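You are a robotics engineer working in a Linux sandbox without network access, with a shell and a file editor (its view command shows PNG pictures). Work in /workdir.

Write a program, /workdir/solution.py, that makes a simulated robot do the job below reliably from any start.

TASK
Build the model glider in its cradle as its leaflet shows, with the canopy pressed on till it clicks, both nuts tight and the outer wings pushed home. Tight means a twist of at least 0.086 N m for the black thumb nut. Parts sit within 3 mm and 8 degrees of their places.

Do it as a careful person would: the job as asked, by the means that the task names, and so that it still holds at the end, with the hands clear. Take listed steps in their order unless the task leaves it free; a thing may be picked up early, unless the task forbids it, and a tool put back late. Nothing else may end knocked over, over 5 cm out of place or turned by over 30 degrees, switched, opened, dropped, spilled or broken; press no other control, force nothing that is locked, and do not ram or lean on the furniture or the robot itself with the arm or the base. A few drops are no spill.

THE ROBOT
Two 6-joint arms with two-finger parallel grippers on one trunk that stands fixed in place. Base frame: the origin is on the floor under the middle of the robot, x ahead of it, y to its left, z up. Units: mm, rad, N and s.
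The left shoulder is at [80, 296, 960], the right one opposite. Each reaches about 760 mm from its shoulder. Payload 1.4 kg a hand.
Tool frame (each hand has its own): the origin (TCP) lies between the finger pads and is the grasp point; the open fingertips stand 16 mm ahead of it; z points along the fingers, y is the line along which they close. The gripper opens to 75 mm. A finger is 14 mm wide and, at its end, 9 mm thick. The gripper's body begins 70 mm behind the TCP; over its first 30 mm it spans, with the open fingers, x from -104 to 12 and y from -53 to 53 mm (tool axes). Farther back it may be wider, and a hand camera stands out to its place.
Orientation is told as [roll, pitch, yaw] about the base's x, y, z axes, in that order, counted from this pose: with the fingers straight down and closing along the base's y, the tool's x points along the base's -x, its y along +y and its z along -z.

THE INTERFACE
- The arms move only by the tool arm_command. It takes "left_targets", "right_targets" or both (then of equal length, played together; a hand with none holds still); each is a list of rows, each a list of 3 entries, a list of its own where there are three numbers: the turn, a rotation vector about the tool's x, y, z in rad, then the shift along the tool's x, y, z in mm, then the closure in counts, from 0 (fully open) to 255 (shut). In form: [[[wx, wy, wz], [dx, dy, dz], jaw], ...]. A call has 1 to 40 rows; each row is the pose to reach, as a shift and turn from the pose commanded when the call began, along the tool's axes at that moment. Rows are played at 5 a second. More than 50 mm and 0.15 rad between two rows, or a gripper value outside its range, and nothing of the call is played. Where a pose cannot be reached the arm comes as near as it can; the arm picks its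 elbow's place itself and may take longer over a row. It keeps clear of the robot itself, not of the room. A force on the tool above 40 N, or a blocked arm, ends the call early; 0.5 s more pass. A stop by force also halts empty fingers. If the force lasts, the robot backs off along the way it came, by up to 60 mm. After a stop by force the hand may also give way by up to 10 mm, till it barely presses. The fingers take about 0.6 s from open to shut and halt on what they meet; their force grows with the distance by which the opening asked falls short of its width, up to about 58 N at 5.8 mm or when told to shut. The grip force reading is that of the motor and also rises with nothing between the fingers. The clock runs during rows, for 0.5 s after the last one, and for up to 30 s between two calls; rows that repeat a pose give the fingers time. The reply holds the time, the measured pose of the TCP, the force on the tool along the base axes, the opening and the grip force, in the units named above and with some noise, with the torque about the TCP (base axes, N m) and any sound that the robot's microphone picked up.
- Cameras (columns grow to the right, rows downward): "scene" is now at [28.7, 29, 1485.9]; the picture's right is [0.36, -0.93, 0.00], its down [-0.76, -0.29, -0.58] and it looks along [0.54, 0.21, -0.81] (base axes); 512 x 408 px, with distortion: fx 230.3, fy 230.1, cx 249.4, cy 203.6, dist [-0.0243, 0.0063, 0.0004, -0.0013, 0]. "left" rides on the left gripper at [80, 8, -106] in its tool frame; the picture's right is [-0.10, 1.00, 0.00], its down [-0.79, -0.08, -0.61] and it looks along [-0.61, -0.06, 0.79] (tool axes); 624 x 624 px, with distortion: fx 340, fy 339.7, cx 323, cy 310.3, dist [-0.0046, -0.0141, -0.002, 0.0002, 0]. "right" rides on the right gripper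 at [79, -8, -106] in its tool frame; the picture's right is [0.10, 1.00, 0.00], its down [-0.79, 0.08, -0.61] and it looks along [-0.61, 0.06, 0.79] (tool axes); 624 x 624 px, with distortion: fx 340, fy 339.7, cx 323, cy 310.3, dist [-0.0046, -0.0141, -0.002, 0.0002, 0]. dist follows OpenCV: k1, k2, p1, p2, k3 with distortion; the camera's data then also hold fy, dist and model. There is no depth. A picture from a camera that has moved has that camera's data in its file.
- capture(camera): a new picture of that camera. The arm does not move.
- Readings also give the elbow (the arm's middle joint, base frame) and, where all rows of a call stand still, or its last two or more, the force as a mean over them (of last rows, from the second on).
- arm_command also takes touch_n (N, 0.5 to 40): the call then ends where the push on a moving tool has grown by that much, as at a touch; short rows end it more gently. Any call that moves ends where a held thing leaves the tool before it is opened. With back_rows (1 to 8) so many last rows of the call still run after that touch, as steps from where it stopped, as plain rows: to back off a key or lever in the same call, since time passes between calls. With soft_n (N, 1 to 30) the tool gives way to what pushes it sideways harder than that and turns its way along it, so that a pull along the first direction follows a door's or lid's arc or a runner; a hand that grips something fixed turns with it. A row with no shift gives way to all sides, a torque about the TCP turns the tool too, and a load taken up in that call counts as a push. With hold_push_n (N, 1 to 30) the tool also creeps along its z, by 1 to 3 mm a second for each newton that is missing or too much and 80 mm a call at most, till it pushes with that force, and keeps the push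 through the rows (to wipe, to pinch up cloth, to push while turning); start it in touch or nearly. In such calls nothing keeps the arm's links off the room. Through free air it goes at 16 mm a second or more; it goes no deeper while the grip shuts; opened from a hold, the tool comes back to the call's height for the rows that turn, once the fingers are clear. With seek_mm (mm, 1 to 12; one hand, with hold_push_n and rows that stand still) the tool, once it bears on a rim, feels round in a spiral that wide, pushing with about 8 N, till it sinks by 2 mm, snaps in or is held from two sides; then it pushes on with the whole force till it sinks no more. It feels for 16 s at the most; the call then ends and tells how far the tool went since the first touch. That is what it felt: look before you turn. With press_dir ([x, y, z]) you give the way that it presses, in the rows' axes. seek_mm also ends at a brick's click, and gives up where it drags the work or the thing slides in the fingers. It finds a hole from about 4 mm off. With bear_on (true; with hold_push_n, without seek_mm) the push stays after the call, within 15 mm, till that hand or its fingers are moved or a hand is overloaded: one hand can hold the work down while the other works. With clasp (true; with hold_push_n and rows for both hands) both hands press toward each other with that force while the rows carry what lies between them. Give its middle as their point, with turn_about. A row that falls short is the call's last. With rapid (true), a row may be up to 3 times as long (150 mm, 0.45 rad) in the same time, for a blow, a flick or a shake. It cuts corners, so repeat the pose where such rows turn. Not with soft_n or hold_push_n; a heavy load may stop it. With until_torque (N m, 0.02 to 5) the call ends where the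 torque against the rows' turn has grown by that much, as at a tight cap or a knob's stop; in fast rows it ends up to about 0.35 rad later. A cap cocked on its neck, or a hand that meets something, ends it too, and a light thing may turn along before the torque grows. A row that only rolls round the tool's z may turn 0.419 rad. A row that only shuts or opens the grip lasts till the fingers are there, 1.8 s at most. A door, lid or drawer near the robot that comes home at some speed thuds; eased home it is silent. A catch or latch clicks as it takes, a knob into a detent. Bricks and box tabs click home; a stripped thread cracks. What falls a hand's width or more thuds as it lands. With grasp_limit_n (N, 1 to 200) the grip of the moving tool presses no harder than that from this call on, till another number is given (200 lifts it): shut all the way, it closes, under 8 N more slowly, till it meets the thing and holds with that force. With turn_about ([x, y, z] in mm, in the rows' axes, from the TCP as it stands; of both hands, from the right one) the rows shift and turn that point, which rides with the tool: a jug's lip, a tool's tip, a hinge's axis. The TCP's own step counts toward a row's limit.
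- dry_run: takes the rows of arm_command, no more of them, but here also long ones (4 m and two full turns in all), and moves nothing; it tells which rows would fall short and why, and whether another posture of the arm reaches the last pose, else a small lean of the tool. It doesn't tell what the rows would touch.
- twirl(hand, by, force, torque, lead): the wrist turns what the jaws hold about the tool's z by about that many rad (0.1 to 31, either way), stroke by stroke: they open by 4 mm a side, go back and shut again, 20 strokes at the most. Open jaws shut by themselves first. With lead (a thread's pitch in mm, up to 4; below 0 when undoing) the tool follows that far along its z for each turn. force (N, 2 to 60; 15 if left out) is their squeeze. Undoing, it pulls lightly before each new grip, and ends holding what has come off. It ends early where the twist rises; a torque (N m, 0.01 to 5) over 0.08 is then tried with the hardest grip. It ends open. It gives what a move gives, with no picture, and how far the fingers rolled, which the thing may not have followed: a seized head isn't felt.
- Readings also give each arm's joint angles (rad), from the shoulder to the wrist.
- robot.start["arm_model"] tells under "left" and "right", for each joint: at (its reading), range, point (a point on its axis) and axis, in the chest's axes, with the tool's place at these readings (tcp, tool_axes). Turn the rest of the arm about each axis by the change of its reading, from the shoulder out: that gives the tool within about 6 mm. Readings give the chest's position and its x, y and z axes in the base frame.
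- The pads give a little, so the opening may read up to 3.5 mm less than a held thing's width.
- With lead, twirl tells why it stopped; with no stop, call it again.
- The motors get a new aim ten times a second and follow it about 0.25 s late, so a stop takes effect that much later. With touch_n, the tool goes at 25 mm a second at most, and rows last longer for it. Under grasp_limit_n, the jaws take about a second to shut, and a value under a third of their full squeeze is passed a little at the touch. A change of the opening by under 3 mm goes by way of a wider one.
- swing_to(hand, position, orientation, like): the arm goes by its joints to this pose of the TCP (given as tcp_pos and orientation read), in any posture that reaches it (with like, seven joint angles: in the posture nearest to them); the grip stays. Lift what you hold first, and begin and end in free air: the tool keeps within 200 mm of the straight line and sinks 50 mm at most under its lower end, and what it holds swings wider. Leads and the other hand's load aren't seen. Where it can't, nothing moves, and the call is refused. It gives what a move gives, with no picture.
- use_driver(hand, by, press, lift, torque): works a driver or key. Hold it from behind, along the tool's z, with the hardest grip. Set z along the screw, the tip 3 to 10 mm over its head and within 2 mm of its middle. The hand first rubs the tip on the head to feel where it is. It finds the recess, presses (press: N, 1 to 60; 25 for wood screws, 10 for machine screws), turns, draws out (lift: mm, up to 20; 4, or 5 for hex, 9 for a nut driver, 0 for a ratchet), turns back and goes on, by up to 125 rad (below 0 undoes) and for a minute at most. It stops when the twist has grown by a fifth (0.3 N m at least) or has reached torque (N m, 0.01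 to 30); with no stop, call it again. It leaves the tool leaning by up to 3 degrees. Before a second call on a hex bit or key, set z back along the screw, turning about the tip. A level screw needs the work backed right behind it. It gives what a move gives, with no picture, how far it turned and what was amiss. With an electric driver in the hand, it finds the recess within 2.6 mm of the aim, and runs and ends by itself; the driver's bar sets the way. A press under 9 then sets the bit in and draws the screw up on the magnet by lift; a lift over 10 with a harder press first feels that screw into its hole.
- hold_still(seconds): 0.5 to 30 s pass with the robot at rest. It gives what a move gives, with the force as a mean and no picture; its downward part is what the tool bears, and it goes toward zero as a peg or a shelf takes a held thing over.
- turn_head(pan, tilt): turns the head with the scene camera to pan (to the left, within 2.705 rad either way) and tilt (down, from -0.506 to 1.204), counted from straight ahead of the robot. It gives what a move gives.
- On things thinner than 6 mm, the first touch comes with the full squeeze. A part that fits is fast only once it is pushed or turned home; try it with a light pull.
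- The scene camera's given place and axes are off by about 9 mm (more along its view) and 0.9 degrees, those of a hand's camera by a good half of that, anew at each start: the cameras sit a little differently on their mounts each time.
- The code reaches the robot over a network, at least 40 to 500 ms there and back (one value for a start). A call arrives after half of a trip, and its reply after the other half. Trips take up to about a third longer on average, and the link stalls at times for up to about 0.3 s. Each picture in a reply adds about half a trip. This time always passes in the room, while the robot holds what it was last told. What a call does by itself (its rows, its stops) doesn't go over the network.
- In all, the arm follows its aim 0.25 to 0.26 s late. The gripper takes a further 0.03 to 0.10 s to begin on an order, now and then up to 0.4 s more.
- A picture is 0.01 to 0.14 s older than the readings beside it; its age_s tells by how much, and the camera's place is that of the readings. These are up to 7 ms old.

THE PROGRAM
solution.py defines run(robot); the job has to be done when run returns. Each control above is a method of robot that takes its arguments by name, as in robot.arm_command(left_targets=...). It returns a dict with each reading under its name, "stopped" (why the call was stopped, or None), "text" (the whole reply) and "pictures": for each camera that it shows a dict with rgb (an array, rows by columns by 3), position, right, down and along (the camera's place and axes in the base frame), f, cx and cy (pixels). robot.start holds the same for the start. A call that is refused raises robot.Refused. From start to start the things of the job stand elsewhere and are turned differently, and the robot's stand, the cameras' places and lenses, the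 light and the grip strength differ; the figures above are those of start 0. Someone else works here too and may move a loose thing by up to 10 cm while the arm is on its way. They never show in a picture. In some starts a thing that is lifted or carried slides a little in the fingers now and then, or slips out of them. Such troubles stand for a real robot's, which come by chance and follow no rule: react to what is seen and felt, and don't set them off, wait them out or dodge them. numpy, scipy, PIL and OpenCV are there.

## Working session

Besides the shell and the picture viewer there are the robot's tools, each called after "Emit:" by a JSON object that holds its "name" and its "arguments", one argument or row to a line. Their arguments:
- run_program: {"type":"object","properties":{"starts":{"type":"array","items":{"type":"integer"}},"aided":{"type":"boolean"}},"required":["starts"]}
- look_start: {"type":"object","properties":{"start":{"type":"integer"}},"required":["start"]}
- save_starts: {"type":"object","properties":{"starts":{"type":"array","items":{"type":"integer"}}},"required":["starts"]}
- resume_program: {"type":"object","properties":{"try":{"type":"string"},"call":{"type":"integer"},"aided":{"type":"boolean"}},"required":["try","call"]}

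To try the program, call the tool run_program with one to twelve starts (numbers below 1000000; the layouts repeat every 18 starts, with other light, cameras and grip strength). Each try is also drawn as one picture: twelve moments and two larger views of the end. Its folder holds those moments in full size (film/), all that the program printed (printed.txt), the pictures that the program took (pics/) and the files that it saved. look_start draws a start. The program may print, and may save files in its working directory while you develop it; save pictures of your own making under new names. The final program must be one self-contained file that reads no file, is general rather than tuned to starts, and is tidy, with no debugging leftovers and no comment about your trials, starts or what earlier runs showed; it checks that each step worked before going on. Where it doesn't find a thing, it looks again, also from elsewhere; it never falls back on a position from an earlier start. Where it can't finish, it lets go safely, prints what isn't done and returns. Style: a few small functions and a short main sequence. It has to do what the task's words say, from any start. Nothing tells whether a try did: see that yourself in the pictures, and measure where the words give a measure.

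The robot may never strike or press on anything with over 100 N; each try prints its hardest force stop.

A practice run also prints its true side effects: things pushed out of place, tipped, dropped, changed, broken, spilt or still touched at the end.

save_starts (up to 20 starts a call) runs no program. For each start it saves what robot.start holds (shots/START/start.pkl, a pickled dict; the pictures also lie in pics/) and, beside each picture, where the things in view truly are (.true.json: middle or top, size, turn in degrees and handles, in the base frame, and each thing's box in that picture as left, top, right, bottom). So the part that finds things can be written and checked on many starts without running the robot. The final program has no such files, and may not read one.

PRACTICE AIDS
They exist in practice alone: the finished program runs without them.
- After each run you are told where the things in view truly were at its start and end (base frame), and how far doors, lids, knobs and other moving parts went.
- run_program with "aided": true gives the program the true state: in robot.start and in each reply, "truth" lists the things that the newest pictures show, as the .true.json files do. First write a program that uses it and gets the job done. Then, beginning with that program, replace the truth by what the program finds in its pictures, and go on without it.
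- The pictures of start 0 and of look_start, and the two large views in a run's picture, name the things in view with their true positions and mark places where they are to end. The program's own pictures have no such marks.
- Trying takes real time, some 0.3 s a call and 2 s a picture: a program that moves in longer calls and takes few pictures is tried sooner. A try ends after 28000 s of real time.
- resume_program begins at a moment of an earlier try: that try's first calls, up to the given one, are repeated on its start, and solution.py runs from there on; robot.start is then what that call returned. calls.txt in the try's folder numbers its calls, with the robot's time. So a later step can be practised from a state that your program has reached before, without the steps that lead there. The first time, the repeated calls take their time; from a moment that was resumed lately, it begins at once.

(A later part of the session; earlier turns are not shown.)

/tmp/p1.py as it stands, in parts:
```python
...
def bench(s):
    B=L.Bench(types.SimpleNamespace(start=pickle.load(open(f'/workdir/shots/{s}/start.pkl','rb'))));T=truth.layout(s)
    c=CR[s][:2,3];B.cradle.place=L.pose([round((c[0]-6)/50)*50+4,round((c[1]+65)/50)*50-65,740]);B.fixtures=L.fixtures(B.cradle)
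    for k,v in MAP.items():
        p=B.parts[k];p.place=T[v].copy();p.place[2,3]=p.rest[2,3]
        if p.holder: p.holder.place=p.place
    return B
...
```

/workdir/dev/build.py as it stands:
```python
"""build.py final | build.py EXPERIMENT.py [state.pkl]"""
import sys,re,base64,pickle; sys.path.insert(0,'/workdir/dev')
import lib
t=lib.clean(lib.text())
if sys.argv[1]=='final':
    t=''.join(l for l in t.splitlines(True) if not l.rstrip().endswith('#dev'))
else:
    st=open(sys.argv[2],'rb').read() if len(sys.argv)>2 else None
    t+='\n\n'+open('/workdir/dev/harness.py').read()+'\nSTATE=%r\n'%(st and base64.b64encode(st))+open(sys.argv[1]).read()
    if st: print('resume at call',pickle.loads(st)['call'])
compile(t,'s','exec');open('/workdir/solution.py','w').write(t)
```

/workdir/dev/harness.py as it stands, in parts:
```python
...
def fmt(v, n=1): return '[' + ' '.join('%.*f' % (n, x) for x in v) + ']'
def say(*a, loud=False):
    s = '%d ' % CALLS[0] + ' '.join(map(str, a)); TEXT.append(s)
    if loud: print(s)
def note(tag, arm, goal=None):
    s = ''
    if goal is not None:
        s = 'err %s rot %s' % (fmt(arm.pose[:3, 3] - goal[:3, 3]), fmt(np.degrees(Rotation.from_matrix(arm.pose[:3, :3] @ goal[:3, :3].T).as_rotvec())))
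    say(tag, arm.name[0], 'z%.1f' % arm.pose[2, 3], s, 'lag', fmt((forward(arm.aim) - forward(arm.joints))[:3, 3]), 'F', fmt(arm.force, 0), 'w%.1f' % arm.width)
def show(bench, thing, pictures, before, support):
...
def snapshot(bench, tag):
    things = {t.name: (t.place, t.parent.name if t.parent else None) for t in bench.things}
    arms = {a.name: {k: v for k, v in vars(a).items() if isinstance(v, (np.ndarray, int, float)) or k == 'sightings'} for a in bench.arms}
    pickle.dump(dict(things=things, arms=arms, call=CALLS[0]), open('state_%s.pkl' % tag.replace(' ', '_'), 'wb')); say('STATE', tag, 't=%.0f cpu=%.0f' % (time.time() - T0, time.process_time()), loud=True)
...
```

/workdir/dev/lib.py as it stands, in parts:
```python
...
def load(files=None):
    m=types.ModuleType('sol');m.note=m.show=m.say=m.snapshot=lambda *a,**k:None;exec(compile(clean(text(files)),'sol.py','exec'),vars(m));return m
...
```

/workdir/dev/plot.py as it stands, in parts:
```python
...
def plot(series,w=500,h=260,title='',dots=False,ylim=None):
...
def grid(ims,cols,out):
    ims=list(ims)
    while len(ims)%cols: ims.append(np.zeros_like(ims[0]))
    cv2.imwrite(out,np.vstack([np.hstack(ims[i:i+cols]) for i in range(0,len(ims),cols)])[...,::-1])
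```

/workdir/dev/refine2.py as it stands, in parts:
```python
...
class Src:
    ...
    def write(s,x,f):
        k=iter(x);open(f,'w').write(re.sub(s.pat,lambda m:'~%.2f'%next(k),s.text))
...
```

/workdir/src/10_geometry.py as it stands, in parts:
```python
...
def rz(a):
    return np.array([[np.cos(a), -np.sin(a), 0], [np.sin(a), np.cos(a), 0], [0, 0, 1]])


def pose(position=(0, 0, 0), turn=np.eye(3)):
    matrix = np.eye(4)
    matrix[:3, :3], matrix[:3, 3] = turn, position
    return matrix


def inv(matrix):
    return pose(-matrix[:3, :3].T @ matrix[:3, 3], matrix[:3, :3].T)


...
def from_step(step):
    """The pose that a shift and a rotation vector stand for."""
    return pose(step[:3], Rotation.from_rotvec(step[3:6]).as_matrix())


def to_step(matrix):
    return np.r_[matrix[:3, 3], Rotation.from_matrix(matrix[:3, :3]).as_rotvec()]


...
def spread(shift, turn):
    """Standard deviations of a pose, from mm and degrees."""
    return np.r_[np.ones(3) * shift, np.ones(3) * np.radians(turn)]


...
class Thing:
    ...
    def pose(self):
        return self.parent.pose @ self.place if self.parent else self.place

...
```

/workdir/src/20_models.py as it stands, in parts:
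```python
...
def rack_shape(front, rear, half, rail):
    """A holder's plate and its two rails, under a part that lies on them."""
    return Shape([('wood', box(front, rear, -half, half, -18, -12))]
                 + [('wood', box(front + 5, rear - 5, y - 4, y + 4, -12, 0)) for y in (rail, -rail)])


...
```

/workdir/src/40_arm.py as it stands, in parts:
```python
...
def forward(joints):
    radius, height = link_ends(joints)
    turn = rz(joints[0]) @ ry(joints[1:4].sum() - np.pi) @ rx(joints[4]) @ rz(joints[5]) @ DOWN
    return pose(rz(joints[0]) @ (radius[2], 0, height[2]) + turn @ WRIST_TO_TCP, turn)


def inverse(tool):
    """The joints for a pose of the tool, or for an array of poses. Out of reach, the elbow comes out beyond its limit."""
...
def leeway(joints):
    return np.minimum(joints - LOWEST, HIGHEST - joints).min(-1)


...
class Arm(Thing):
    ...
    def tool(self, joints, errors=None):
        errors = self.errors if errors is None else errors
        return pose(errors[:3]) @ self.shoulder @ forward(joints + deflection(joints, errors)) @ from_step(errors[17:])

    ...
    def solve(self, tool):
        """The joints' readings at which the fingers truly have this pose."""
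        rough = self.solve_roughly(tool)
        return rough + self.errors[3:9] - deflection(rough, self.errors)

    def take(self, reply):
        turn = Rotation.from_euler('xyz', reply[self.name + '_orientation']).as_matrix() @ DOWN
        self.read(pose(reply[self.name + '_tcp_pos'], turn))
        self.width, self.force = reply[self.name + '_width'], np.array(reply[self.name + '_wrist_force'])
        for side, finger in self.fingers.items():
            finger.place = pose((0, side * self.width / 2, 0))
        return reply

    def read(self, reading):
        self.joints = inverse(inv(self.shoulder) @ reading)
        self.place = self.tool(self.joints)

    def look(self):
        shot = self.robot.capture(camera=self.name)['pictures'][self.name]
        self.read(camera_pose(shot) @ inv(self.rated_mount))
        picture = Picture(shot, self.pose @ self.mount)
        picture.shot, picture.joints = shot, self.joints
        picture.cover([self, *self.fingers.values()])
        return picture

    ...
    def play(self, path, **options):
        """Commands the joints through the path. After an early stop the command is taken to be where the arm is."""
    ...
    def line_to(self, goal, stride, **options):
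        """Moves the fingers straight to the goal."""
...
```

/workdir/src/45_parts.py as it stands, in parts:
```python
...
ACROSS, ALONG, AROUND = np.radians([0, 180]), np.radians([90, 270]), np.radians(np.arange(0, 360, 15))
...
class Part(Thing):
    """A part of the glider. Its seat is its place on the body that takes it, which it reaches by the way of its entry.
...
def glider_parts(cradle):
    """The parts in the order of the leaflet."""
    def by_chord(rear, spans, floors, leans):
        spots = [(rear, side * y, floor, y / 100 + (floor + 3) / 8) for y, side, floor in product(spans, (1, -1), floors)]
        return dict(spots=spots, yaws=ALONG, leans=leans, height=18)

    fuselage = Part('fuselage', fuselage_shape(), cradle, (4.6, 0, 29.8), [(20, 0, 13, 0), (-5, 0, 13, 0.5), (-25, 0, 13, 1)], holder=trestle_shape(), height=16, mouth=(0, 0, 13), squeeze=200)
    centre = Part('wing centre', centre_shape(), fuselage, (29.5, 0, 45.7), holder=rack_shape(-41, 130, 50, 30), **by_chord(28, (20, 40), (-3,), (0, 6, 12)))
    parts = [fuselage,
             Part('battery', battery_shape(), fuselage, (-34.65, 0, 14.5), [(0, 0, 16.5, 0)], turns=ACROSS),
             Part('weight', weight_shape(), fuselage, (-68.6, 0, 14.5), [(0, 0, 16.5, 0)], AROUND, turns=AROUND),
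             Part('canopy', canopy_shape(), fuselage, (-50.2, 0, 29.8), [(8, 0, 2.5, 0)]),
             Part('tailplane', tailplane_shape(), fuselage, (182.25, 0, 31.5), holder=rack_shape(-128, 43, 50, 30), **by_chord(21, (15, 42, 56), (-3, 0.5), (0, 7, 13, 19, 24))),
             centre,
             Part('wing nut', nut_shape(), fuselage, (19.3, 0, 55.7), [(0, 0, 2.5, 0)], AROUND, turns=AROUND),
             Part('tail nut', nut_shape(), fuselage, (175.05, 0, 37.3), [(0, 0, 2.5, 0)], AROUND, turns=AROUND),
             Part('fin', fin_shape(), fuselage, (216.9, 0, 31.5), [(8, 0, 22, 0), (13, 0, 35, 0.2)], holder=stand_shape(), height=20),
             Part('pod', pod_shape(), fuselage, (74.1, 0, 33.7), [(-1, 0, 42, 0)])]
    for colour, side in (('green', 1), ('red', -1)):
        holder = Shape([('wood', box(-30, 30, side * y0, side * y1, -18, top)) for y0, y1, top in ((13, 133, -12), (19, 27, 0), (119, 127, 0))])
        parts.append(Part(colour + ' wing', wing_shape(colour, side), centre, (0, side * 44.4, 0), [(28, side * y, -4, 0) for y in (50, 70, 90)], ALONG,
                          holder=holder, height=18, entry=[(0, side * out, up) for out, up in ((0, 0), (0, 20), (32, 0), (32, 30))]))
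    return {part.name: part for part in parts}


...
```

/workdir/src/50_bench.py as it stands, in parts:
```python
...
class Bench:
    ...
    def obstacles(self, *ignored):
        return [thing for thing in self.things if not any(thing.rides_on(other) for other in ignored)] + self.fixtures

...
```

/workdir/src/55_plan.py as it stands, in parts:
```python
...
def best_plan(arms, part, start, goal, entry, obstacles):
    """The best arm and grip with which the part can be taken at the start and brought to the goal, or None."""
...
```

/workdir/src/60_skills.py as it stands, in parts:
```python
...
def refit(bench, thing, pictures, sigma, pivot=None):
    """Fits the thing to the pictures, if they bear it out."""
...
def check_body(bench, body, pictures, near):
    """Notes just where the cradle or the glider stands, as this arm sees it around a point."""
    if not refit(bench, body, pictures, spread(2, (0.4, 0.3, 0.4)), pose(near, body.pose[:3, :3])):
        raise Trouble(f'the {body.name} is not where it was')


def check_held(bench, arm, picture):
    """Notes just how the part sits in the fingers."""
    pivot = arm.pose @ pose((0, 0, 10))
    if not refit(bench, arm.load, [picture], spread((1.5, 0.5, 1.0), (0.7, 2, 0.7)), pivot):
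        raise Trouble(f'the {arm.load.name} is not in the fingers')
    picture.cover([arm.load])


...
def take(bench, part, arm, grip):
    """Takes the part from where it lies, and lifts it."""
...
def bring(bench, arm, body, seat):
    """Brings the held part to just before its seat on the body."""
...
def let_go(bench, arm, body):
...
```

```bash
cd /workdir; cat dev/plot.py | head -40; cat > /tmp/a1.py <<'E'
import sys,pickle,numpy as np; sys.path.insert(0,'/workdir/dev')
import lib; L=lib.load(40)
from scipy.spatial.transform import Rotation as R
run=sys.argv[1];st=pickle.load(open(sys.argv[2],'rb'))
LOG=pickle.load(open(run+'/log.pkl','rb'))['log']
aim={h:st['arms'][h]['aim'] for h in('left','right')};J={h:st['arms'][h]['joints'] for h in aim}
rows=[]
for l in LOG:
    if l['name']!='arm_command': continue
    for h,s in(('left',1),('right',-1)):
        if h+'_targets' in l['kw']:
            r=l['kw'][h+'_targets'];new=L.inverse(L.forward(aim[h])@L.from_step(np.r_[r[-1][1],r[-1][0]]))
            rep=l['rep'];T=L.pose(rep[h+'_tcp_pos'],R.from_euler('xyz',rep[h+'_orientation']).as_matrix()@L.DOWN)
            j=L.inverse(L.inv(L.pose((60,300*s,960)))@T)
            rows.append((l['n'],h,len(r),new-aim[h],j-J[h],new-j));aim[h]=new;J[h]=j
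f=lambda v:' '.join('%5.1f'%(x*1000) for x in v)
for n,h,k,da,dj,lag in rows:
    if int(sys.argv[3])<=n<=int(sys.argv[4]): print(n,h[0],k,'|',f(da),'|',f(dj),'|',f(lag))
pickle.dump(rows,open('/tmp/rows.pkl','wb'))
E
python3 /tmp/a1.py runs/011_start14 runs/010_start14/state_surveyed.pkl 255 282
```

```text
import numpy as np, cv2
COL=[(200,0,0),(0,150,0),(0,0,220),(200,120,0),(150,0,150),(0,150,150),(90,90,90),(0,0,0)]
def plot(series,w=500,h=260,title='',dots=False,ylim=None):
    im=np.full((h,w,3),255,'u1')
    X=np.concatenate([np.asarray(s[0],float) for s in series]);Y=np.concatenate([np.asarray(s[1],float) for s in series])
    x0,x1=X.min(),X.max();y0,y1=ylim or (Y.min(),Y.max()); y1+=1e-9;x1+=1e-9
    f=lambda x,y:(int(40+(x-x0)/(x1-x0)*(w-50)),int(h-20-(y-y0)/(y1-y0)*(h-40)))
    for y in np.linspace(y0,y1,5): cv2.line(im,f(x0,y),f(x1,y),(225,225,225));cv2.putText(im,'%.3g'%y,(0,f(x0,y)[1]),0,0.35,(0,0,0))
    for x in np.linspace(x0,x1,5): cv2.putText(im,'%.3g'%x,(f(x,y0)[0]-12,h-5),0,0.35,(0,0,0))
    if y0<0<y1: cv2.line(im,f(x0,0),f(x1,0),(160,160,160))
    for i,(x,y) in enumerate(series):
        P=[f(a,b) for a,b in zip(x,y)]
        for k,p in enumerate(P):
            cv2.circle(im,p,2,COL[i%8],-1)
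            if k and not dots: cv2.line(im,P[k-1],p,COL[i%8])
    cv2.putText(im,title,(50,12),0,0.45,(0,0,0));return im
def grid(ims,cols,out):
    ims=list(ims)
    while len(ims)%cols: ims.append(np.zeros_like(ims[0]))
    cv2.imwrite(out,np.vstack([np.hstack(ims[i:i+cols]) for i in range(0,len(ims),cols)])[...,::-1])
255 r 4 |   0.0 -45.4 -40.2  85.8  -0.0  -0.0 |   1.1 -43.0 -40.8  85.4  -1.6   0.0 |   1.3  -7.8 -11.9   7.6  -0.7  -6.3
257 r 18 | -191.5 -588.2 665.8 -61.6 -180.8 -1084.8 | -188.2 -606.1 656.9 -53.3 -175.0 -1089.5 |  -2.0  10.1  -3.0  -0.7  -6.4  -1.6
259 r 1 |  -5.6  23.5   9.1 -16.4   6.8   3.7 |  -3.3  23.0   9.3 -16.8  -0.2  -0.2 |  -4.3  10.6  -3.2  -0.3   0.5   2.2
260 r 1 |  -7.7  24.5   6.2 -14.5  13.3   7.7 |  -8.5  28.3   5.1  -8.2  11.5   3.5 |  -3.6   6.9  -2.1  -6.6   2.3   6.4
261 r 1 |  -4.7  21.9   7.3 -22.1   8.3   8.0 |  -5.6  19.0   7.7 -28.8   2.6  11.7 |  -2.6   9.8  -2.5   0.1   8.0   2.7
262 r 1 |   0.9   2.9  -0.4   6.7   5.7  -3.7 |   1.8   4.7   0.3   3.9   3.7  -2.0 |  -3.5   8.0  -3.1   2.9  10.0   1.0
264 r 1 |   2.9  14.1  32.0 -50.1  -8.1  -9.6 |  -0.8  12.0  31.9 -46.0  -0.8  -5.8 |   0.2  10.1  -3.0  -1.2   2.7  -2.7
265 r 1 |   4.3   1.8  -0.7  -3.6  -6.2  -3.1 |   2.5   5.5   0.1  -1.9   0.5  -1.0 |   2.0   6.5  -3.8  -2.8  -3.9  -4.9
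266 r 1 |   1.8  -3.7  -0.8  -1.7  -6.6  -2.1 |   2.6   1.2  -2.0   1.1  -7.7  -4.5 |   1.3   1.6  -2.5  -5.6  -2.8  -2.5
267 r 1 |  -0.8  -4.8   1.2  -2.8   1.1   2.4 |  -2.2  -1.4  -0.5  -6.8   2.0   2.3 |   2.7  -1.8  -0.8  -1.5  -3.6  -2.4
268 r 1 |   1.4  -3.5   1.7   4.1  -0.8   0.1 |   1.6   0.3  -0.6   1.9  -1.9  -2.8 |   2.5  -5.6   1.5   0.6  -2.6   0.4
269 r 1 |  -0.2  -3.8   2.3   2.1   1.0   2.8 |  -1.3  -2.9   2.4   4.2   2.0   4.6 |   3.6  -6.5   1.3  -1.5  -3.6  -1.4
270 r 1 |   1.1  -0.9  -0.1  -2.1  -1.0  -1.8 |   0.9  -2.3   2.9  -3.4  -1.4  -0.5 |   3.8  -5.1  -1.7  -0.2  -3.2  -2.7
271 r 1 |   0.0   3.7   3.5  -7.1   0.0  -0.1 |   0.1   0.3   0.5  -1.5   0.7   0.0 |   3.8  -1.7   1.3  -5.8  -3.8  -2.9
272 r 1 |  -0.0   7.2   6.4 -12.9  -0.7  -0.2 |   1.4   2.1   1.5 -12.6  -3.7  -2.0 |   2.3   3.4   6.2  -6.0  -0.8  -1.1
273 r 1 |  -1.4   8.9   8.3  -7.5   3.0   1.7 |  -0.1   4.5  12.2  -9.5   1.1  -0.9 |   1.0   7.7   2.3  -4.0   1.1   1.6
274 r 1 |  -1.3   8.2  -0.5  -5.2   2.0   2.5 |   0.8   6.2   6.7  -9.5  -0.7   0.7 |  -1.1   9.7  -4.9   0.3   3.7   3.4
275 r 1 |  -2.1   5.9  -3.9  -2.9   2.7   1.7 |  -1.1   3.7  -0.4  -5.5  -0.6   0.4 |  -2.2  11.8  -8.4   2.9   7.0   4.7
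276 r 1 |  -1.0   6.1  -0.3  -4.7   3.3   1.2 |  -2.8  10.8  -1.2  -3.1   6.5   6.7 |  -0.4   7.2  -7.4   1.3   3.8  -0.8
277 r 1 |   1.8  -0.7   4.2  -8.7  -3.2  -5.7 |   1.6   5.9  -3.9  -0.5  -1.7  -1.8 |  -0.2   0.5   0.6  -6.9   2.3  -4.7
278 r 1 |   0.2  -2.6  11.2 -15.4  -1.4  -4.0 |  -0.5  -0.9   2.9 -12.5   0.8  -6.0 |   0.6  -1.2   8.9  -9.9   0.1  -2.8
279 r 1 |   0.7   2.4  11.3 -10.2  -2.2   1.9 |   0.9  -0.5  22.0 -20.3  -1.3   0.9 |   0.4   1.7  -1.8   0.2  -0.7  -1.8
280 r 1 |  -0.2   7.0  -7.7   2.9  -0.8   0.9 |  -1.9   1.4  -0.6   0.6   1.5   0.7 |   2.1   7.3  -8.9   2.5  -3.0  -1.6
281 r 1 |   1.7   9.8  -4.1  -4.9  -2.3   0.1 |   1.2  15.5 -15.2   1.6  -4.9   0.6 |   2.6   1.7   2.2  -4.0  -0.4  -2.1
282 r 1 |   0.6  -1.4  14.0 -13.6   2.7  -0.6 |   3.5  -0.8   6.5 -10.1  -1.2  -3.8 |  -0.3   1.1   9.7  -7.5   3.5   1.0
```

```bash
cd /workdir; cat > /tmp/a2.py <<'E'
import sys,pickle,numpy as np; sys.path.insert(0,'/workdir/dev')
from plot import *
rows=pickle.load(open('/tmp/rows.pkl','rb'))
ims=[]
for j in range(6):
    S=[]
    for h in('left','right'):
        r=[x for x in rows if x[1]==h and abs(x[3]).max()<0.03 and abs(x[3]).max()>0]
        e1=np.array([x[5][j] for x in r])*1000;e0=e1+np.array([x[4][j] for x in r])*1000
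        S.append((e0,e1))
    ims.append(plot(S,dots=True,title='joint %d: lag after vs demanded'%j))
grid(ims,3,'/tmp/m1.png')
E
python3 /tmp/a2.py
```

```text
(no output)
```

View /tmp/m1.png

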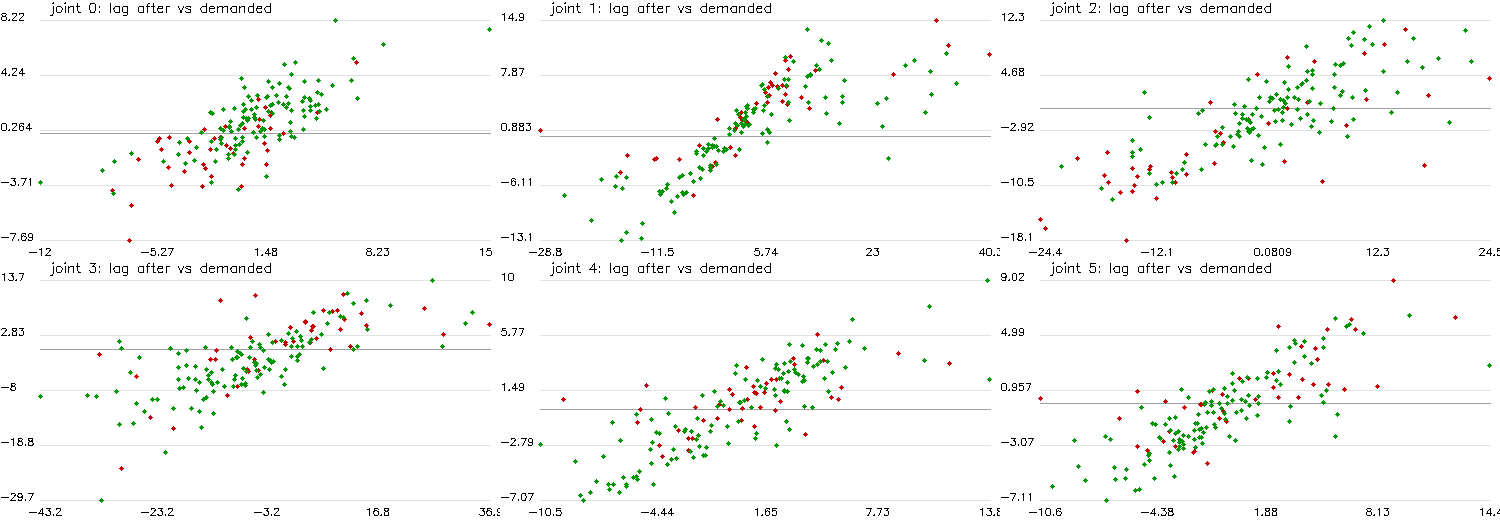

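```bash
cd /workdir; python3 - <<'E'
import re
s=open('src/45_parts.py').read()
s=s.replace("holder=rack_shape(-41, 130, 50, 30), **by_chord","holder=rack_shape(-41, 130, 50, 30), mouth=(0, 0, 21), squeeze=200, **by_chord")
s=s.replace("holder=rack_shape(-128, 43, 50, 30), **by_chord","holder=rack_shape(-128, 43, 50, 30), mouth=(0, 0, 17), squeeze=200, **by_chord")
s=s.replace("(-50.2, 0, 29.8)","(-49.5, 0, 25.5)")
open('src/45_parts.py','w').write(s)
s=open('src/60_skills.py').read()
s+='''

def pressure(arm, way):
    """By how many mm the command lies beyond the fingers. Each is worth about a newton, the first three apart."""
    return (forward(arm.aim) - forward(arm.joints))[:3, 3] @ way


def advance(arm, goal, way, until, press=6):
    """Goes along the way toward the goal in short steps, until that far from it or held up. Returns how far it is."""
    while (left := (goal - arm.pose)[:3, 3] @ way) > until and pressure(arm, way) < press:
        arm.line_to(pose(-way * (left - 2)) @ goal, 15)
        note('adv %.1f' % left, arm, goal)  #dev
    return left


def wiggle(arm, way, radius, turns=2):
    """Moves the command round the way in a spiral, out and in again."""
    share = np.linspace(0, 1, 10 * turns + 1)[1:]
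    size, angle = radius * np.minimum(1, 2.5 * np.minimum(share, 1 - share)), 2 * np.pi * turns * share
    across = np.cross(way, (1, 0, 0))
    shifts = np.outer(size * np.cos(angle), (1, 0, 0)) + np.outer(size * np.sin(angle), across)
    arm.play([inverse(pose(shift) @ forward(arm.aim)) for shift in shifts])


def shove(arm, way, distance):
    """Moves the command along the way, and frees it of any pull to the side."""
    command = pose(way * pressure(arm, way)) @ forward(arm.joints)
    arm.play([inverse(pose(way * shift) @ command) for shift in np.linspace(0, distance, int(abs(distance) / 2) + 2)[1:]])


def insert(arm, goal, way, depth):
    """Leads the held part into its seat, which is that deep. Where it bears on the rim, feels round for the opening."""
    left = advance(arm, goal, way, depth - 4)
    for radius in (3, 4, 5.5):
        if left < depth - 3:
            break
        wiggle(arm, way, radius)
        note('wiggle', arm, goal)  #dev
        left = advance(arm, goal, way, depth - 4)
    return left
'''
open('src/60_skills.py','w').write(s)
E
cat > dev/x2.py <<'E'
def experiment(bench):
    way = np.array([0, 0, -1.])
    for name, depth in (('tailplane', 13.5), ('wing centre', 17.6)):
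        part = bench.parts[name]
        plan = best_plan(bench.arms, part, part.pose, part.goal, part.entry, bench.obstacles(part)); arm = plan.arm
        say('PLAN', name, arm.name, plan.cost, fmt(to_step(plan.grip.tool)), loud=True)
        seat = inv(part.body.pose) @ plan.goal
        take(bench, part, arm, plan.grip)
        bring(bench, arm, part.body, seat)
        snapshot(bench, 'over ' + name)
        goal = part.body.pose @ seat @ inv(part.place)
        left = insert(arm, goal, way, depth)
        check_held(bench, arm, arm.look())
        if left < depth - 3:
            shove(arm, way, left + 6 - pressure(arm, way)); note('shoved', arm, goal)
        check_held(bench, arm, arm.look())
        let_go(bench, arm, part.body)
        p = arm.look()
        check_body(bench, bench.parts['fuselage'], [p], part.pose[:3, 3])
        refit(bench, part, [p], spread((2, 2, 4), 2))
        say('rel', fmt(to_step(part.place) * [1, 1, 1, 57, 57, 57]), loud=True)
        snapshot(bench, name)
E
python3 dev/build.py dev/x2.py runs/011_start14/state_canopy.pkl
```

```text
resume at call 289
```

Emit:
{"name": "resume_program", "arguments": {
  "try": "011_start14",
  "call": 289
}}

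```text
start 14: the program ran to its end; ended at 589 s after 110 calls; force stops 0; side effects: none; picture: runs/012_start14/film.png
truly, at the start (base frame, mm): white fuselage middle [434.0, -367.0, 783.0], turned -85.0 degrees; brass nose weight middle [412.0, -18.0, 752.0], turned 35.0 degrees; yellow flight battery middle [278.0, 230.0, 752.0], turned 5.0 degrees; white wing centre middle [380.0, -193.0, 763.0], turned -105.0 degrees; orange tailplane middle [464.0, -216.0, 761.0], turned -105.0 degrees; grey motor pod middle [410.0, 271.0, 769.0], turned 176.0 degrees; blue fin middle [496.0, 38.0, 782.0], turned -84.0 degrees; red outer wing middle [257.0, -231.0, 763.0], turned -86.0 degrees; green outer wing middle [263.0, 89.0, 763.0], turned -81.0 degrees; blue canopy middle [359.0, 57.0, 751.0], turned -16.0 degrees; black thumb nut middle [357.0, 161.0, 745.0], turned -165.0 degrees; black thumb nut middle [546.0, 84.0, 745.0], turned 158.0 degrees; red wing's holder middle [257.0, -219.0, 749.0], turned -86.0 degrees; tailplane holder middle [423.0, -205.0, 749.0], turned -105.0 degrees; wing jig middle [339.0, 530.0, 763.0], turned -90.0 degrees; fuselage holder middle [440.0, -367.0, 756.0], turned -85.0 degrees
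truly, at the end (base frame, mm): white fuselage middle [419.0, -70.0, 798.0], turned -90.0 degrees; yellow flight battery middle [272.0, 230.0, 752.0], turned 4.0 degrees; white wing centre middle [391.0, -70.0, 821.0], turned -90.0 degrees; orange tailplane middle [544.0, -71.0, 805.0], turned -90.0 degrees; grey motor pod middle [410.0, 271.0, 769.0], turned 176.0 degrees; blue fin middle [496.0, 38.0, 782.0], turned -84.0 degrees; red outer wing middle [257.0, -231.0, 763.0], turned -86.0 degrees; green outer wing middle [263.0, 89.0, 763.0], turned -81.0 degrees; blue canopy middle [310.0, -70.0, 811.0], turned -91.0 degrees; black thumb nut middle [357.0, 161.0, 745.0], turned -165.0 degrees; black thumb nut middle [546.0, 84.0, 745.0], turned 158.0 degrees; tailplane holder middle [423.0, -205.0, 749.0], turned -105.0 degrees; red wing's holder middle [257.0, -219.0, 749.0], turned -86.0 degrees; fin holder middle [483.0, 77.0, 750.0], turned -84.0 degrees; green wing's holder middle [264.0, 77.0, 749.0], turned -81.0 degrees; fuselage holder middle [440.0, -367.0, 756.0], turned -85.0 degrees
289 PLAN tailplane right 2.1515668661270344 [4.6 -58.8 14.0 -2.1 -2.1 -0.3]
330 STATE over tailplane t=53 cpu=8
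346 rel [182.5 -0.5 31.2 0.3 0.3 -0.3]
346 STATE tailplane t=71 cpu=9
346 PLAN wing centre right 2.8052541908838418 [0.0 -46.3 13.5 -1.9 1.9 0.6]
384 STATE over wing centre t=116 cpu=15
399 rel [29.2 1.3 45.0 0.4 0.7 -0.3]
399 STATE wing centre t=134 cpu=16
```

View /workdir/runs/012_start14/film.png

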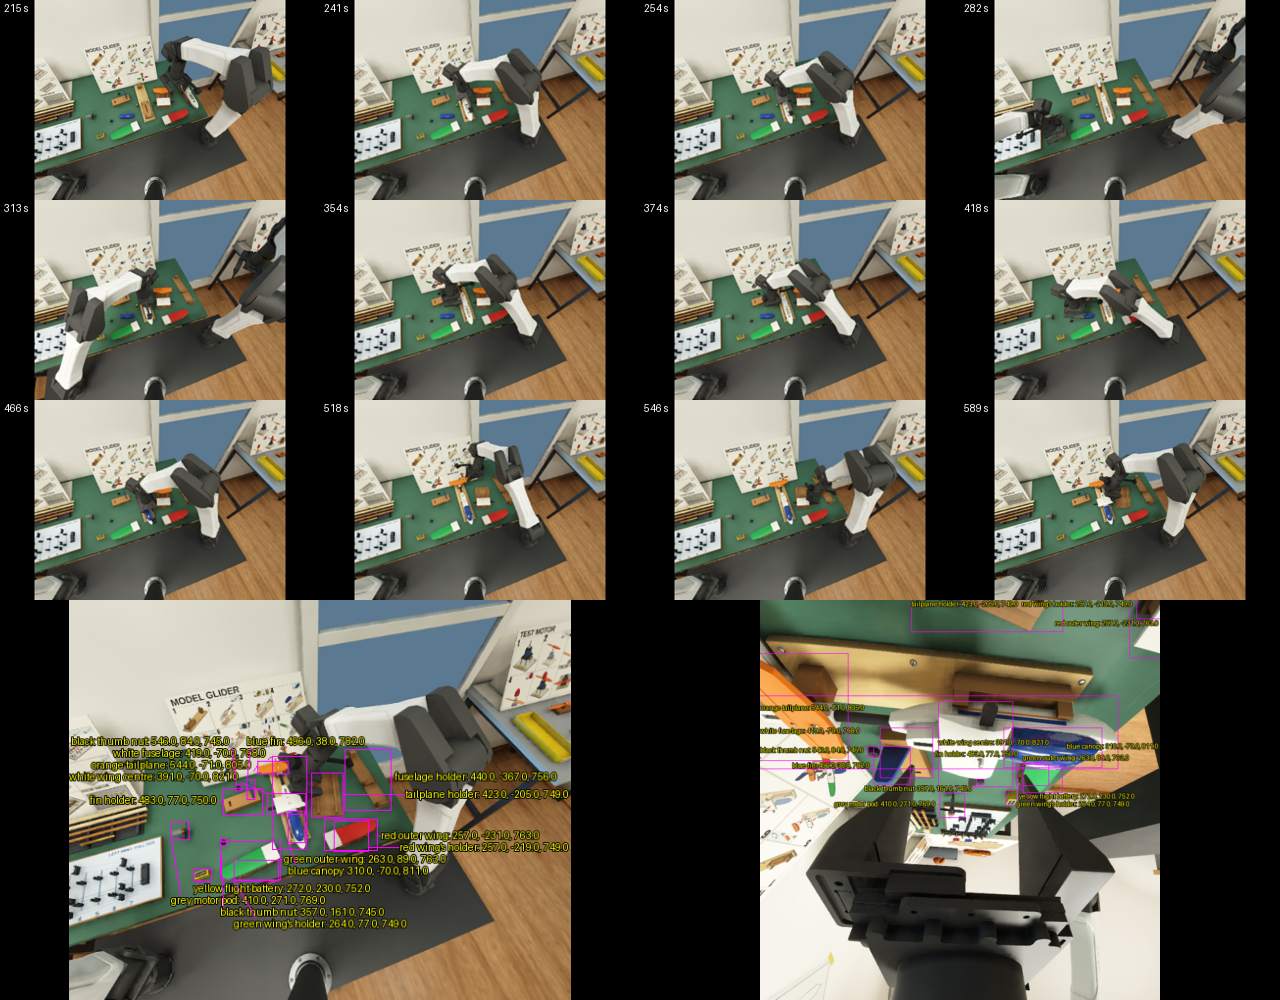

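```bash
cd /workdir; grep -v '  s [rl] ' runs/012_start14/notes.txt | cut -c1-150 | awk '$1>=312 && $1<=346'; grep -n 'battery' runs/011_start14/notes.txt | cut -c1-150
```

```text
312 settled r z784.0 err [0.2 -0.3 0.7] rot [0.1 -0.0 -0.0] lag [1.0 2.5 3.1] F [0 0 0] w31.0
314 FIT tailplane q0.63 at [474.0 -205.6 799.4] [-0.1 0.0 -15.4] moved [1.0 1.9 -0.1] [-0.2 0.3 -0.8]
316 FIT tailplane q0.57 at [553.1 -57.0 862.2] [0.8 0.1 0.4] moved [0.2 -0.1 0.3] [0.5 0.1 -0.0]
316 FIT fuselage q0.80 at [371.8 -62.5 769.1] [-0.1 0.4 0.9] moved [3.8 -2.4 -2.9] [-0.0 -0.3 0.2]
317 glide r z862.9 err [-0.4 2.7 -1.4] rot [0.0 0.2 -0.0] lag [-1.7 -0.2 -2.3] F [-1 0 1] w31.0
318 glide r z854.7 err [-0.6 0.8 1.5] rot [0.1 0.0 -0.3] lag [-1.2 -1.0 -3.8] F [0 1 -0] w31.0
319 glide r z841.2 err [-0.7 -1.0 -0.9] rot [-0.3 0.2 -0.0] lag [-0.6 -0.1 -2.8] F [-3 0 1] w31.0
322 settled r z841.7 err [0.6 -0.6 -0.4] rot [-0.1 0.0 -0.1] lag [-1.0 1.2 -0.0] F [1 0 -0] w31.0
323 FIT tailplane q0.60 at [554.4 -60.7 826.8] [-0.7 0.6 0.7] moved [-0.1 0.1 -0.5] [-0.6 0.2 -0.1]
323 FIT fuselage q0.72 at [372.0 -62.4 768.8] [0.0 0.3 0.8] moved [0.1 -0.1 -0.1] [0.1 -0.2 -0.2]
324 glide r z832.1 err [0.0 0.8 1.9] rot [0.0 0.3 -0.1] lag [-0.6 1.0 -1.4] F [1 -1 1] w31.0
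330 settled r z829.1 err [-0.4 -0.4 -1.1] rot [0.1 0.2 -0.1] lag [0.6 -0.0 4.2] F [2 0 -0] w31.0
330 STATE over tailplane t=53 cpu=8
331 adv 15.9 r z828.8 err [-0.4 1.0 15.6] rot [0.0 -0.1 -0.0] lag [1.0 -1.0 2.5] F [-2 -0 0] w31.0
332 adv 15.6 r z827.7 err [0.3 0.7 14.5] rot [0.1 -0.3 0.0] lag [0.7 -1.8 1.5] F [-2 0 0] w31.0
333 adv 14.5 r z827.0 err [1.0 -1.2 13.8] rot [-0.2 -0.3 0.0] lag [-0.4 -0.6 0.2] F [-5 -1 1] w31.0
334 adv 13.8 r z826.6 err [1.1 -0.8 13.4] rot [0.1 -0.2 0.0] lag [-1.5 0.2 -1.5] F [-3 -0 0] w31.0
335 adv 13.4 r z823.9 err [-0.8 0.9 10.7] rot [0.3 -0.0 0.2] lag [-0.7 -0.7 -0.7] F [1 -0 0] w31.0
336 adv 10.7 r z822.7 err [-1.2 0.0 9.5] rot [-0.1 0.2 -0.1] lag [0.5 -0.7 -1.5] F [-3 0 -0] w31.0
337 FIT tailplane q0.61 at [553.6 -61.6 809.1] [0.2 0.5 0.4] moved [0.1 0.0 0.2] [0.2 0.1 -0.2]
338 shoved r z812.3 err [0.3 -1.0 -1.0] rot [0.0 0.0 -0.3] lag [-1.4 -0.7 -5.1] F [-1 -0 1] w31.0
339 FIT tailplane q0.57 at [554.5 -61.7 798.8] [0.4 0.4 0.3] moved [0.0 -0.1 -0.2] [0.1 0.1 -0.0]
340 open r z811.6  lag [-1.8 -0.9 -4.5] F [-0 -1 1] w41.9
341 glide r z812.2 err [-1.3 -0.5 -4.8] rot [-0.1 0.3 0.0] lag [-0.5 -0.4 0.3] F [-1 -0 -1] w41.9
342 glide r z819.6 err [-0.7 -0.1 -2.7] rot [-0.1 0.6 0.0] lag [0.2 -0.4 3.1] F [-1 0 0] w41.9
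343 glide r z826.1 err [-0.2 1.2 -1.5] rot [0.0 0.1 0.3] lag [0.2 -1.6 4.5] F [-2 -0 -1] w41.9
343 settled r z826.1 err [-0.2 1.2 -1.5] rot [0.0 0.1 0.3] lag [0.2 -1.6 4.5] F [-2 -0 -1] w41.9
346 FIT fuselage q0.66 at [372.2 -62.9 769.5] [-0.0 0.3 0.7] moved [0.2 -0.6 0.7] [-0.0 0.0 -0.1]
346 FIT tailplane q0.54 at [554.8 -61.3 799.7] [0.3 0.6 0.4] moved [0.1 1.2 0.3] [-0.1 0.2 0.2]
346 rel [182.5 -0.5 31.2 0.3 0.3 -0.3]
346 STATE tailplane t=71 cpu=9
346 PLAN wing centre right 2.8052541908838418 [0.0 -46.3 13.5 -1.9 1.9 0.6]
59:106 PLAN battery left 1.8476003345791518
60:110 FIT battery q0.83 at [284.7 237.2 740.0] [-0.0 0.0 -85.2] moved [1.2 -3.3 -0.0] [-0.0 0.0 -1.2]
65:115 FIT battery q0.77 at [284.4 237.6 740.1] [0.1 0.1 -85.4] moved [-0.3 0.4 0.1] [0.1 0.0 -0.2]
79:129 FIT battery q0.84 at [282.3 237.3 783.1] [-1.7 -1.5 -85.8] moved [0.1 0.2 0.5] [-2.3 -0.3 -0.4]
80:131 FIT battery q0.84 at [336.8 -60.3 841.5] [-1.1 -1.0 0.8] moved [-0.4 -0.1 -1.4] [-0.4 -1.0 0.5]
90:139 FIT battery q0.83 at [335.8 -62.3 815.0] [-0.0 0.7 -0.0] moved [0.2 -0.0 -0.4] [-0.1 0.4 -0.0]
100:146 STATE over battery t=104 cpu=9
121:167 FIT battery q0.82 at [336.0 -62.3 786.0] [0.1 0.2 0.4] moved [0.4 -0.4 -1.0] [0.1 -0.1 0.1]
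123:167 STATE battery t=121 cpu=10
```

```bash
cd /workdir; diff <(cut -d' ' -f1-4 runs/011_start14/calls.txt) <(cut -d' ' -f1-4 runs/012_start14/calls.txt | head -289) | head -10; sed -n '50,56p;120,130p' runs/011_start14/calls.txt | tr '\n' ';'; echo; sed -n '50,56p;120,130p' runs/012_start14/calls.txt| tr '\n' ';'; echo; ls runs/012_start14/pics | wc -l; ls runs/012_start14/pics | head -8; ls runs/011_start14/pics | head -8; awk '$1>=116 && $1<=131' runs/011_start14/notes.txt | cut -c1-140
```

```text
58,71c58,71
< 58 223.5 s arm_command
< 59 224.4 s arm_command
< 60 225.2 s arm_command
< 61 226.1 s arm_command
< 62 226.2 s capture
< 63 227.8 s arm_command
< 64 228.6 s arm_command
< 65 229.5 s arm_command
< 66 230.3 s arm_command
50 211.0 s arm_command;51 214.7 s arm_command;52 214.8 s capture;53 217.1 s arm_command;54 219.9 s arm_command;55 220.0 s capture;56 221.8 s arm_command;120 291.5 s arm_command;121 292.3 s arm_command;122 293.2 s arm_command;123 294.0 s arm_command;124 295.5 s arm_command;125 296.3 s arm_command;126 297.1 s arm_command;127 298.0 s arm_command;128 299.2 s arm_command;129 299.4 s capture;130 304.1 s arm_command;
50 211.0 s arm_command;51 214.7 s arm_command;52 214.8 s capture;53 217.1 s arm_command;54 219.9 s arm_command;55 220.0 s capture;56 221.8 s arm_command;120 291.6 s arm_command;121 292.4 s arm_command;122 293.2 s arm_command;123 294.1 s arm_command;124 295.6 s arm_command;125 296.4 s arm_command;126 297.2 s arm_command;127 298.0 s arm_command;128 300.1 s arm_command;129 300.2 s capture;130 304.9 s arm_command;
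34
328_right.json
328_right.png
331_right.json
331_right.png
339_right.json
339_right.png
354_right.json
354_right.png
075_right.json
075_right.png
078_right.json
078_right.png
086_right.json
086_right.png
098_right.json
098_right.png
117 glide l z785.4 err [2.3 -0.6 0.6] rot [-0.1 -0.1 0.1] lag [-1.3 0.1 -1.3] F [-0 -1 0] w25.4
118 glide l z778.9 err [-0.2 -0.3 -0.2] rot [-0.2 -0.1 -0.1] lag [-1.2 0.4 -1.0] F [2 -0 -0] w25.4
119 glide l z773.6 err [-1.1 0.2 0.2] rot [-0.1 -0.1 -0.1] lag [-0.1 0.2 -1.2] F [0 0 2] w25.4
120  s l z772.5 err [-1.5 0.4 -0.9] rot [0.0 0.0 -0.1] lag [1.3 -0.2 -0.3] F [1 1 0] w25.4
121  s l z772.6 err [-0.3 0.9 -0.8] rot [0.0 0.0 -0.0] lag [1.6 -1.1 0.5] F [-1 1 -0] w25.4
122  s l z773.1 err [-0.2 0.4 -0.3] rot [0.0 0.1 -0.1] lag [1.8 -1.5 0.8] F [-1 0 -1] w25.4
123  s l z773.2 err [-0.2 0.3 -0.2] rot [-0.1 0.1 0.3] lag [1.9 -1.7 1.0] F [-1 0 0] w25.4
123 settled l z773.2 err [-0.2 0.3 -0.2] rot [-0.1 0.1 0.3] lag [1.9 -1.7 1.0] F [-1 0 0] w25.4
124 shut l z773.2 err [-0.3 0.1 -0.2] rot [0.2 0.2 0.4] lag [2.0 -1.5 1.0] F [-0 -0 1] w17.0
125 glide l z776.6 err [-1.3 0.4 -1.2] rot [0.1 0.4 -0.1] lag [3.3 -1.9 2.3] F [1 0 -1] w17.0
126 glide l z783.5 err [1.5 -0.5 0.9] rot [-0.1 -0.5 0.0] lag [1.6 -1.4 1.4] F [1 -1 -2] w17.0
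127 glide l z786.3 err [-1.6 0.7 -0.9] rot [0.1 0.4 -0.0] lag [3.2 -2.0 2.3] F [-0 0 -0] w17.0
127 settled l z786.3 err [-1.6 0.7 -0.9] rot [0.1 0.4 -0.0] lag [3.2 -2.0 2.3] F [-0 0 -0] w17.0
129 FIT battery q0.84 at [282.3 237.3 783.1] [-1.7 -1.5 -85.8] moved [0.1 0.2 0.5] [-2.3 -0.3 -0.4]
131 FIT battery q0.84 at [336.8 -60.3 841.5] [-1.1 -1.0 0.8] moved [-0.4 -0.1 -1.4] [-0.4 -1.0 0.5]
131 FIT fuselage q0.86 at [370.7 -62.4 771.1] [-0.1 0.4 -0.0] moved [-0.6 -2.5 0.5] [0.1 0.3 -0.4]
```

```bash
cd /workdir; python3 - <<'E'
s=open('src/45_parts.py').read()
s=s.replace("AROUND, turns=AROUND),\n             Part('tail nut'","AROUND, turns=AROUND, mouth=(0, 0, 11)),\n             Part('tail nut'")
s=s.replace("AROUND, turns=AROUND),\n             Part('fin'","AROUND, turns=AROUND, mouth=(0, 0, 11)),\n             Part('fin'")
open('src/45_parts.py','w').write(s)
s=open('src/40_arm.py').read()
s=s.replace("        self.width, self.force = reply","        self.torque = np.array(reply.get(self.name + '_ft_torque', (0, 0, 0)))  #dev\n        self.width, self.force = reply")
open('src/40_arm.py','w').write(s)
s=open('dev/harness.py').read()
s=s.replace("'w%.1f' % arm.width)","'Tz%.2f' % arm.torque[2], 'w%.1f' % arm.width)")
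open('dev/harness.py','w').write(s)
E
cat > dev/x3.py <<'E'
def experiment(bench):
    way = np.array([0, 0, -1.])
    part = bench.parts['wing nut']
    part.grips = [g for g in part.grips if abs(g.tool[2, 0]) < 0.01]
    plan = best_plan(bench.arms, part, part.pose, part.goal, part.entry, bench.obstacles(part)); arm = plan.arm
    say('PLAN', arm.name, plan.cost, fmt(to_step(plan.grip.tool)), loud=True)
    take(bench, part, arm, plan.grip)
    angles = np.radians(np.arange(-180, 180, 5))
    J = np.array([arm.solve(part.goal @ pose(turn=rz(a)) @ inv(part.place)) for a in angles])
    a0 = angles[np.argmin(np.where(leeway(J) > 0.1, abs(J[:, 5] - 0.9), 9))]
    seat = part.seat @ pose(turn=rz(a0))
    bring(bench, arm, part.body, seat)
    snapshot(bench, 'over nut')
    goal = part.body.pose @ seat @ inv(part.place)
    left = advance(arm, goal, way, 0, 5)
    check_held(bench, arm, arm.look())
    snapshot(bench, 'on stud')
    for k in range(1, 13):
        g = part.body.pose @ seat @ pose(turn=rz(-0.15 * k)) @ inv(part.place)
        t = g.copy(); t[2, 3] = arm.pose[2, 3] + (pressure(arm, way) - 5) * 0.5
        arm.line_to(t, 25); note('turn %d' % k, arm, g)
    check_held(bench, arm, arm.look())
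    snapshot(bench, 'turned')
    let_go(bench, arm, part.body)
    p = arm.look()
    check_body(bench, bench.parts['fuselage'], [p], part.pose[:3, 3])
    refit(bench, part, [p], spread((2, 2, 4), 2))
    say('rel', fmt(to_step(part.place) * [1, 1, 1, 57, 57, 57]), loud=True)
    snapshot(bench, 'nut on')
E
python3 dev/build.py dev/x3.py runs/012_start14/state_wing_centre.pkl
```

```text
resume at call 399
```

Emit:
{"name": "resume_program", "arguments": {
  "try": "012_start14",
  "call": 399
}}

```text
start 14: the program ran to its end; ended at 626 s after 30 calls; force stops 0; side effects: glider fuselage is still touched; glider nut is still touched; picture: runs/013_start14/film.png
truly, at the start (base frame, mm): white fuselage middle [434.0, -367.0, 783.0], turned -85.0 degrees; brass nose weight middle [412.0, -18.0, 752.0], turned 35.0 degrees; yellow flight battery middle [278.0, 230.0, 752.0], turned 5.0 degrees; white wing centre middle [380.0, -193.0, 763.0], turned -105.0 degrees; orange tailplane middle [464.0, -216.0, 761.0], turned -105.0 degrees; grey motor pod middle [410.0, 271.0, 769.0], turned 176.0 degrees; blue fin middle [496.0, 38.0, 782.0], turned -84.0 degrees; red outer wing middle [257.0, -231.0, 763.0], turned -86.0 degrees; green outer wing middle [263.0, 89.0, 763.0], turned -81.0 degrees; blue canopy middle [359.0, 57.0, 751.0], turned -16.0 degrees; black thumb nut middle [357.0, 161.0, 745.0], turned -165.0 degrees; black thumb nut middle [546.0, 84.0, 745.0], turned 158.0 degrees; red wing's holder middle [257.0, -219.0, 749.0], turned -86.0 degrees; tailplane holder middle [423.0, -205.0, 749.0], turned -105.0 degrees; wing jig middle [339.0, 530.0, 763.0], turned -90.0 degrees; fuselage holder middle [440.0, -367.0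, 756.0], turned -85.0 degrees
truly, at the end (base frame, mm): white fuselage middle [418.0, -71.0, 798.0], turned -90.0 degrees; yellow flight battery middle [272.0, 230.0, 752.0], turned 4.0 degrees; white wing centre middle [388.0, -241.0, 760.0], turned -94.0 degrees; orange tailplane middle [542.0, -71.0, 806.0], turned -90.0 degrees; blue fin middle [496.0, 38.0, 782.0], turned -84.0 degrees; red outer wing middle [257.0, -231.0, 763.0], turned -86.0 degrees; green outer wing middle [263.0, 89.0, 763.0], turned -81.0 degrees; blue canopy middle [309.0, -72.0, 811.0], turned -91.0 degrees; black thumb nut middle [385.0, -64.0, 837.0], turned 162.0 degrees; black thumb nut middle [546.0, 84.0, 745.0], turned 158.0 degrees; tailplane holder middle [423.0, -205.0, 749.0], turned -105.0 degrees; fin holder middle [483.0, 77.0, 750.0], turned -84.0 degrees; green wing's holder middle [264.0, 77.0, 749.0], turned -81.0 degrees; red wing's holder middle [257.0, -219.0, 749.0], turned -86.0 degrees; glider leaflet middle [684.0, -10.0, 873.0], turned -90.0 degrees; fuselage holder middle [440.0, -367.0, 756.0], turned -85.0 degrees
399 PLAN left 2.4438185072406764 [0.0 0.0 18.5 3.1 -0.4 0.0]
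429 Traceback (most recent call last):
  File "solution.py", line 1234, in run
    experiment(restore(robot, pickle.loads(base64.b64decode(STATE))) if STATE else Bench(robot))
    ~~~~~~~~~~^^^^^^^^^^^^^^^^^^^^^^^^^^^^^^^^^^^^^^^^^^^^^^^^^^^^^^^^^^^^^^^^^^^^^^^^^^^^^^^^^^
  File "solution.py", line 1252, in experiment
    bring(bench, arm, part.body, seat)
    ~~~~~^^^^^^^^^^^^^^^^^^^^^^^^^^^^^
  File "solution.py", line 1127, in bring
    check_body(bench, root, pictures, (body.pose @ seat)[:3, 3])
    ~~~~~~~~~~^^^^^^^^^^^^^^^^^^^^^^^^^^^^^^^^^^^^^^^^^^^^^^^^^^
  File "solution.py", line 1071, in check_body
    raise Trouble(f'the {body.name} is not where it was')
<run_path>.Trouble: the fuselage is not where it was
```

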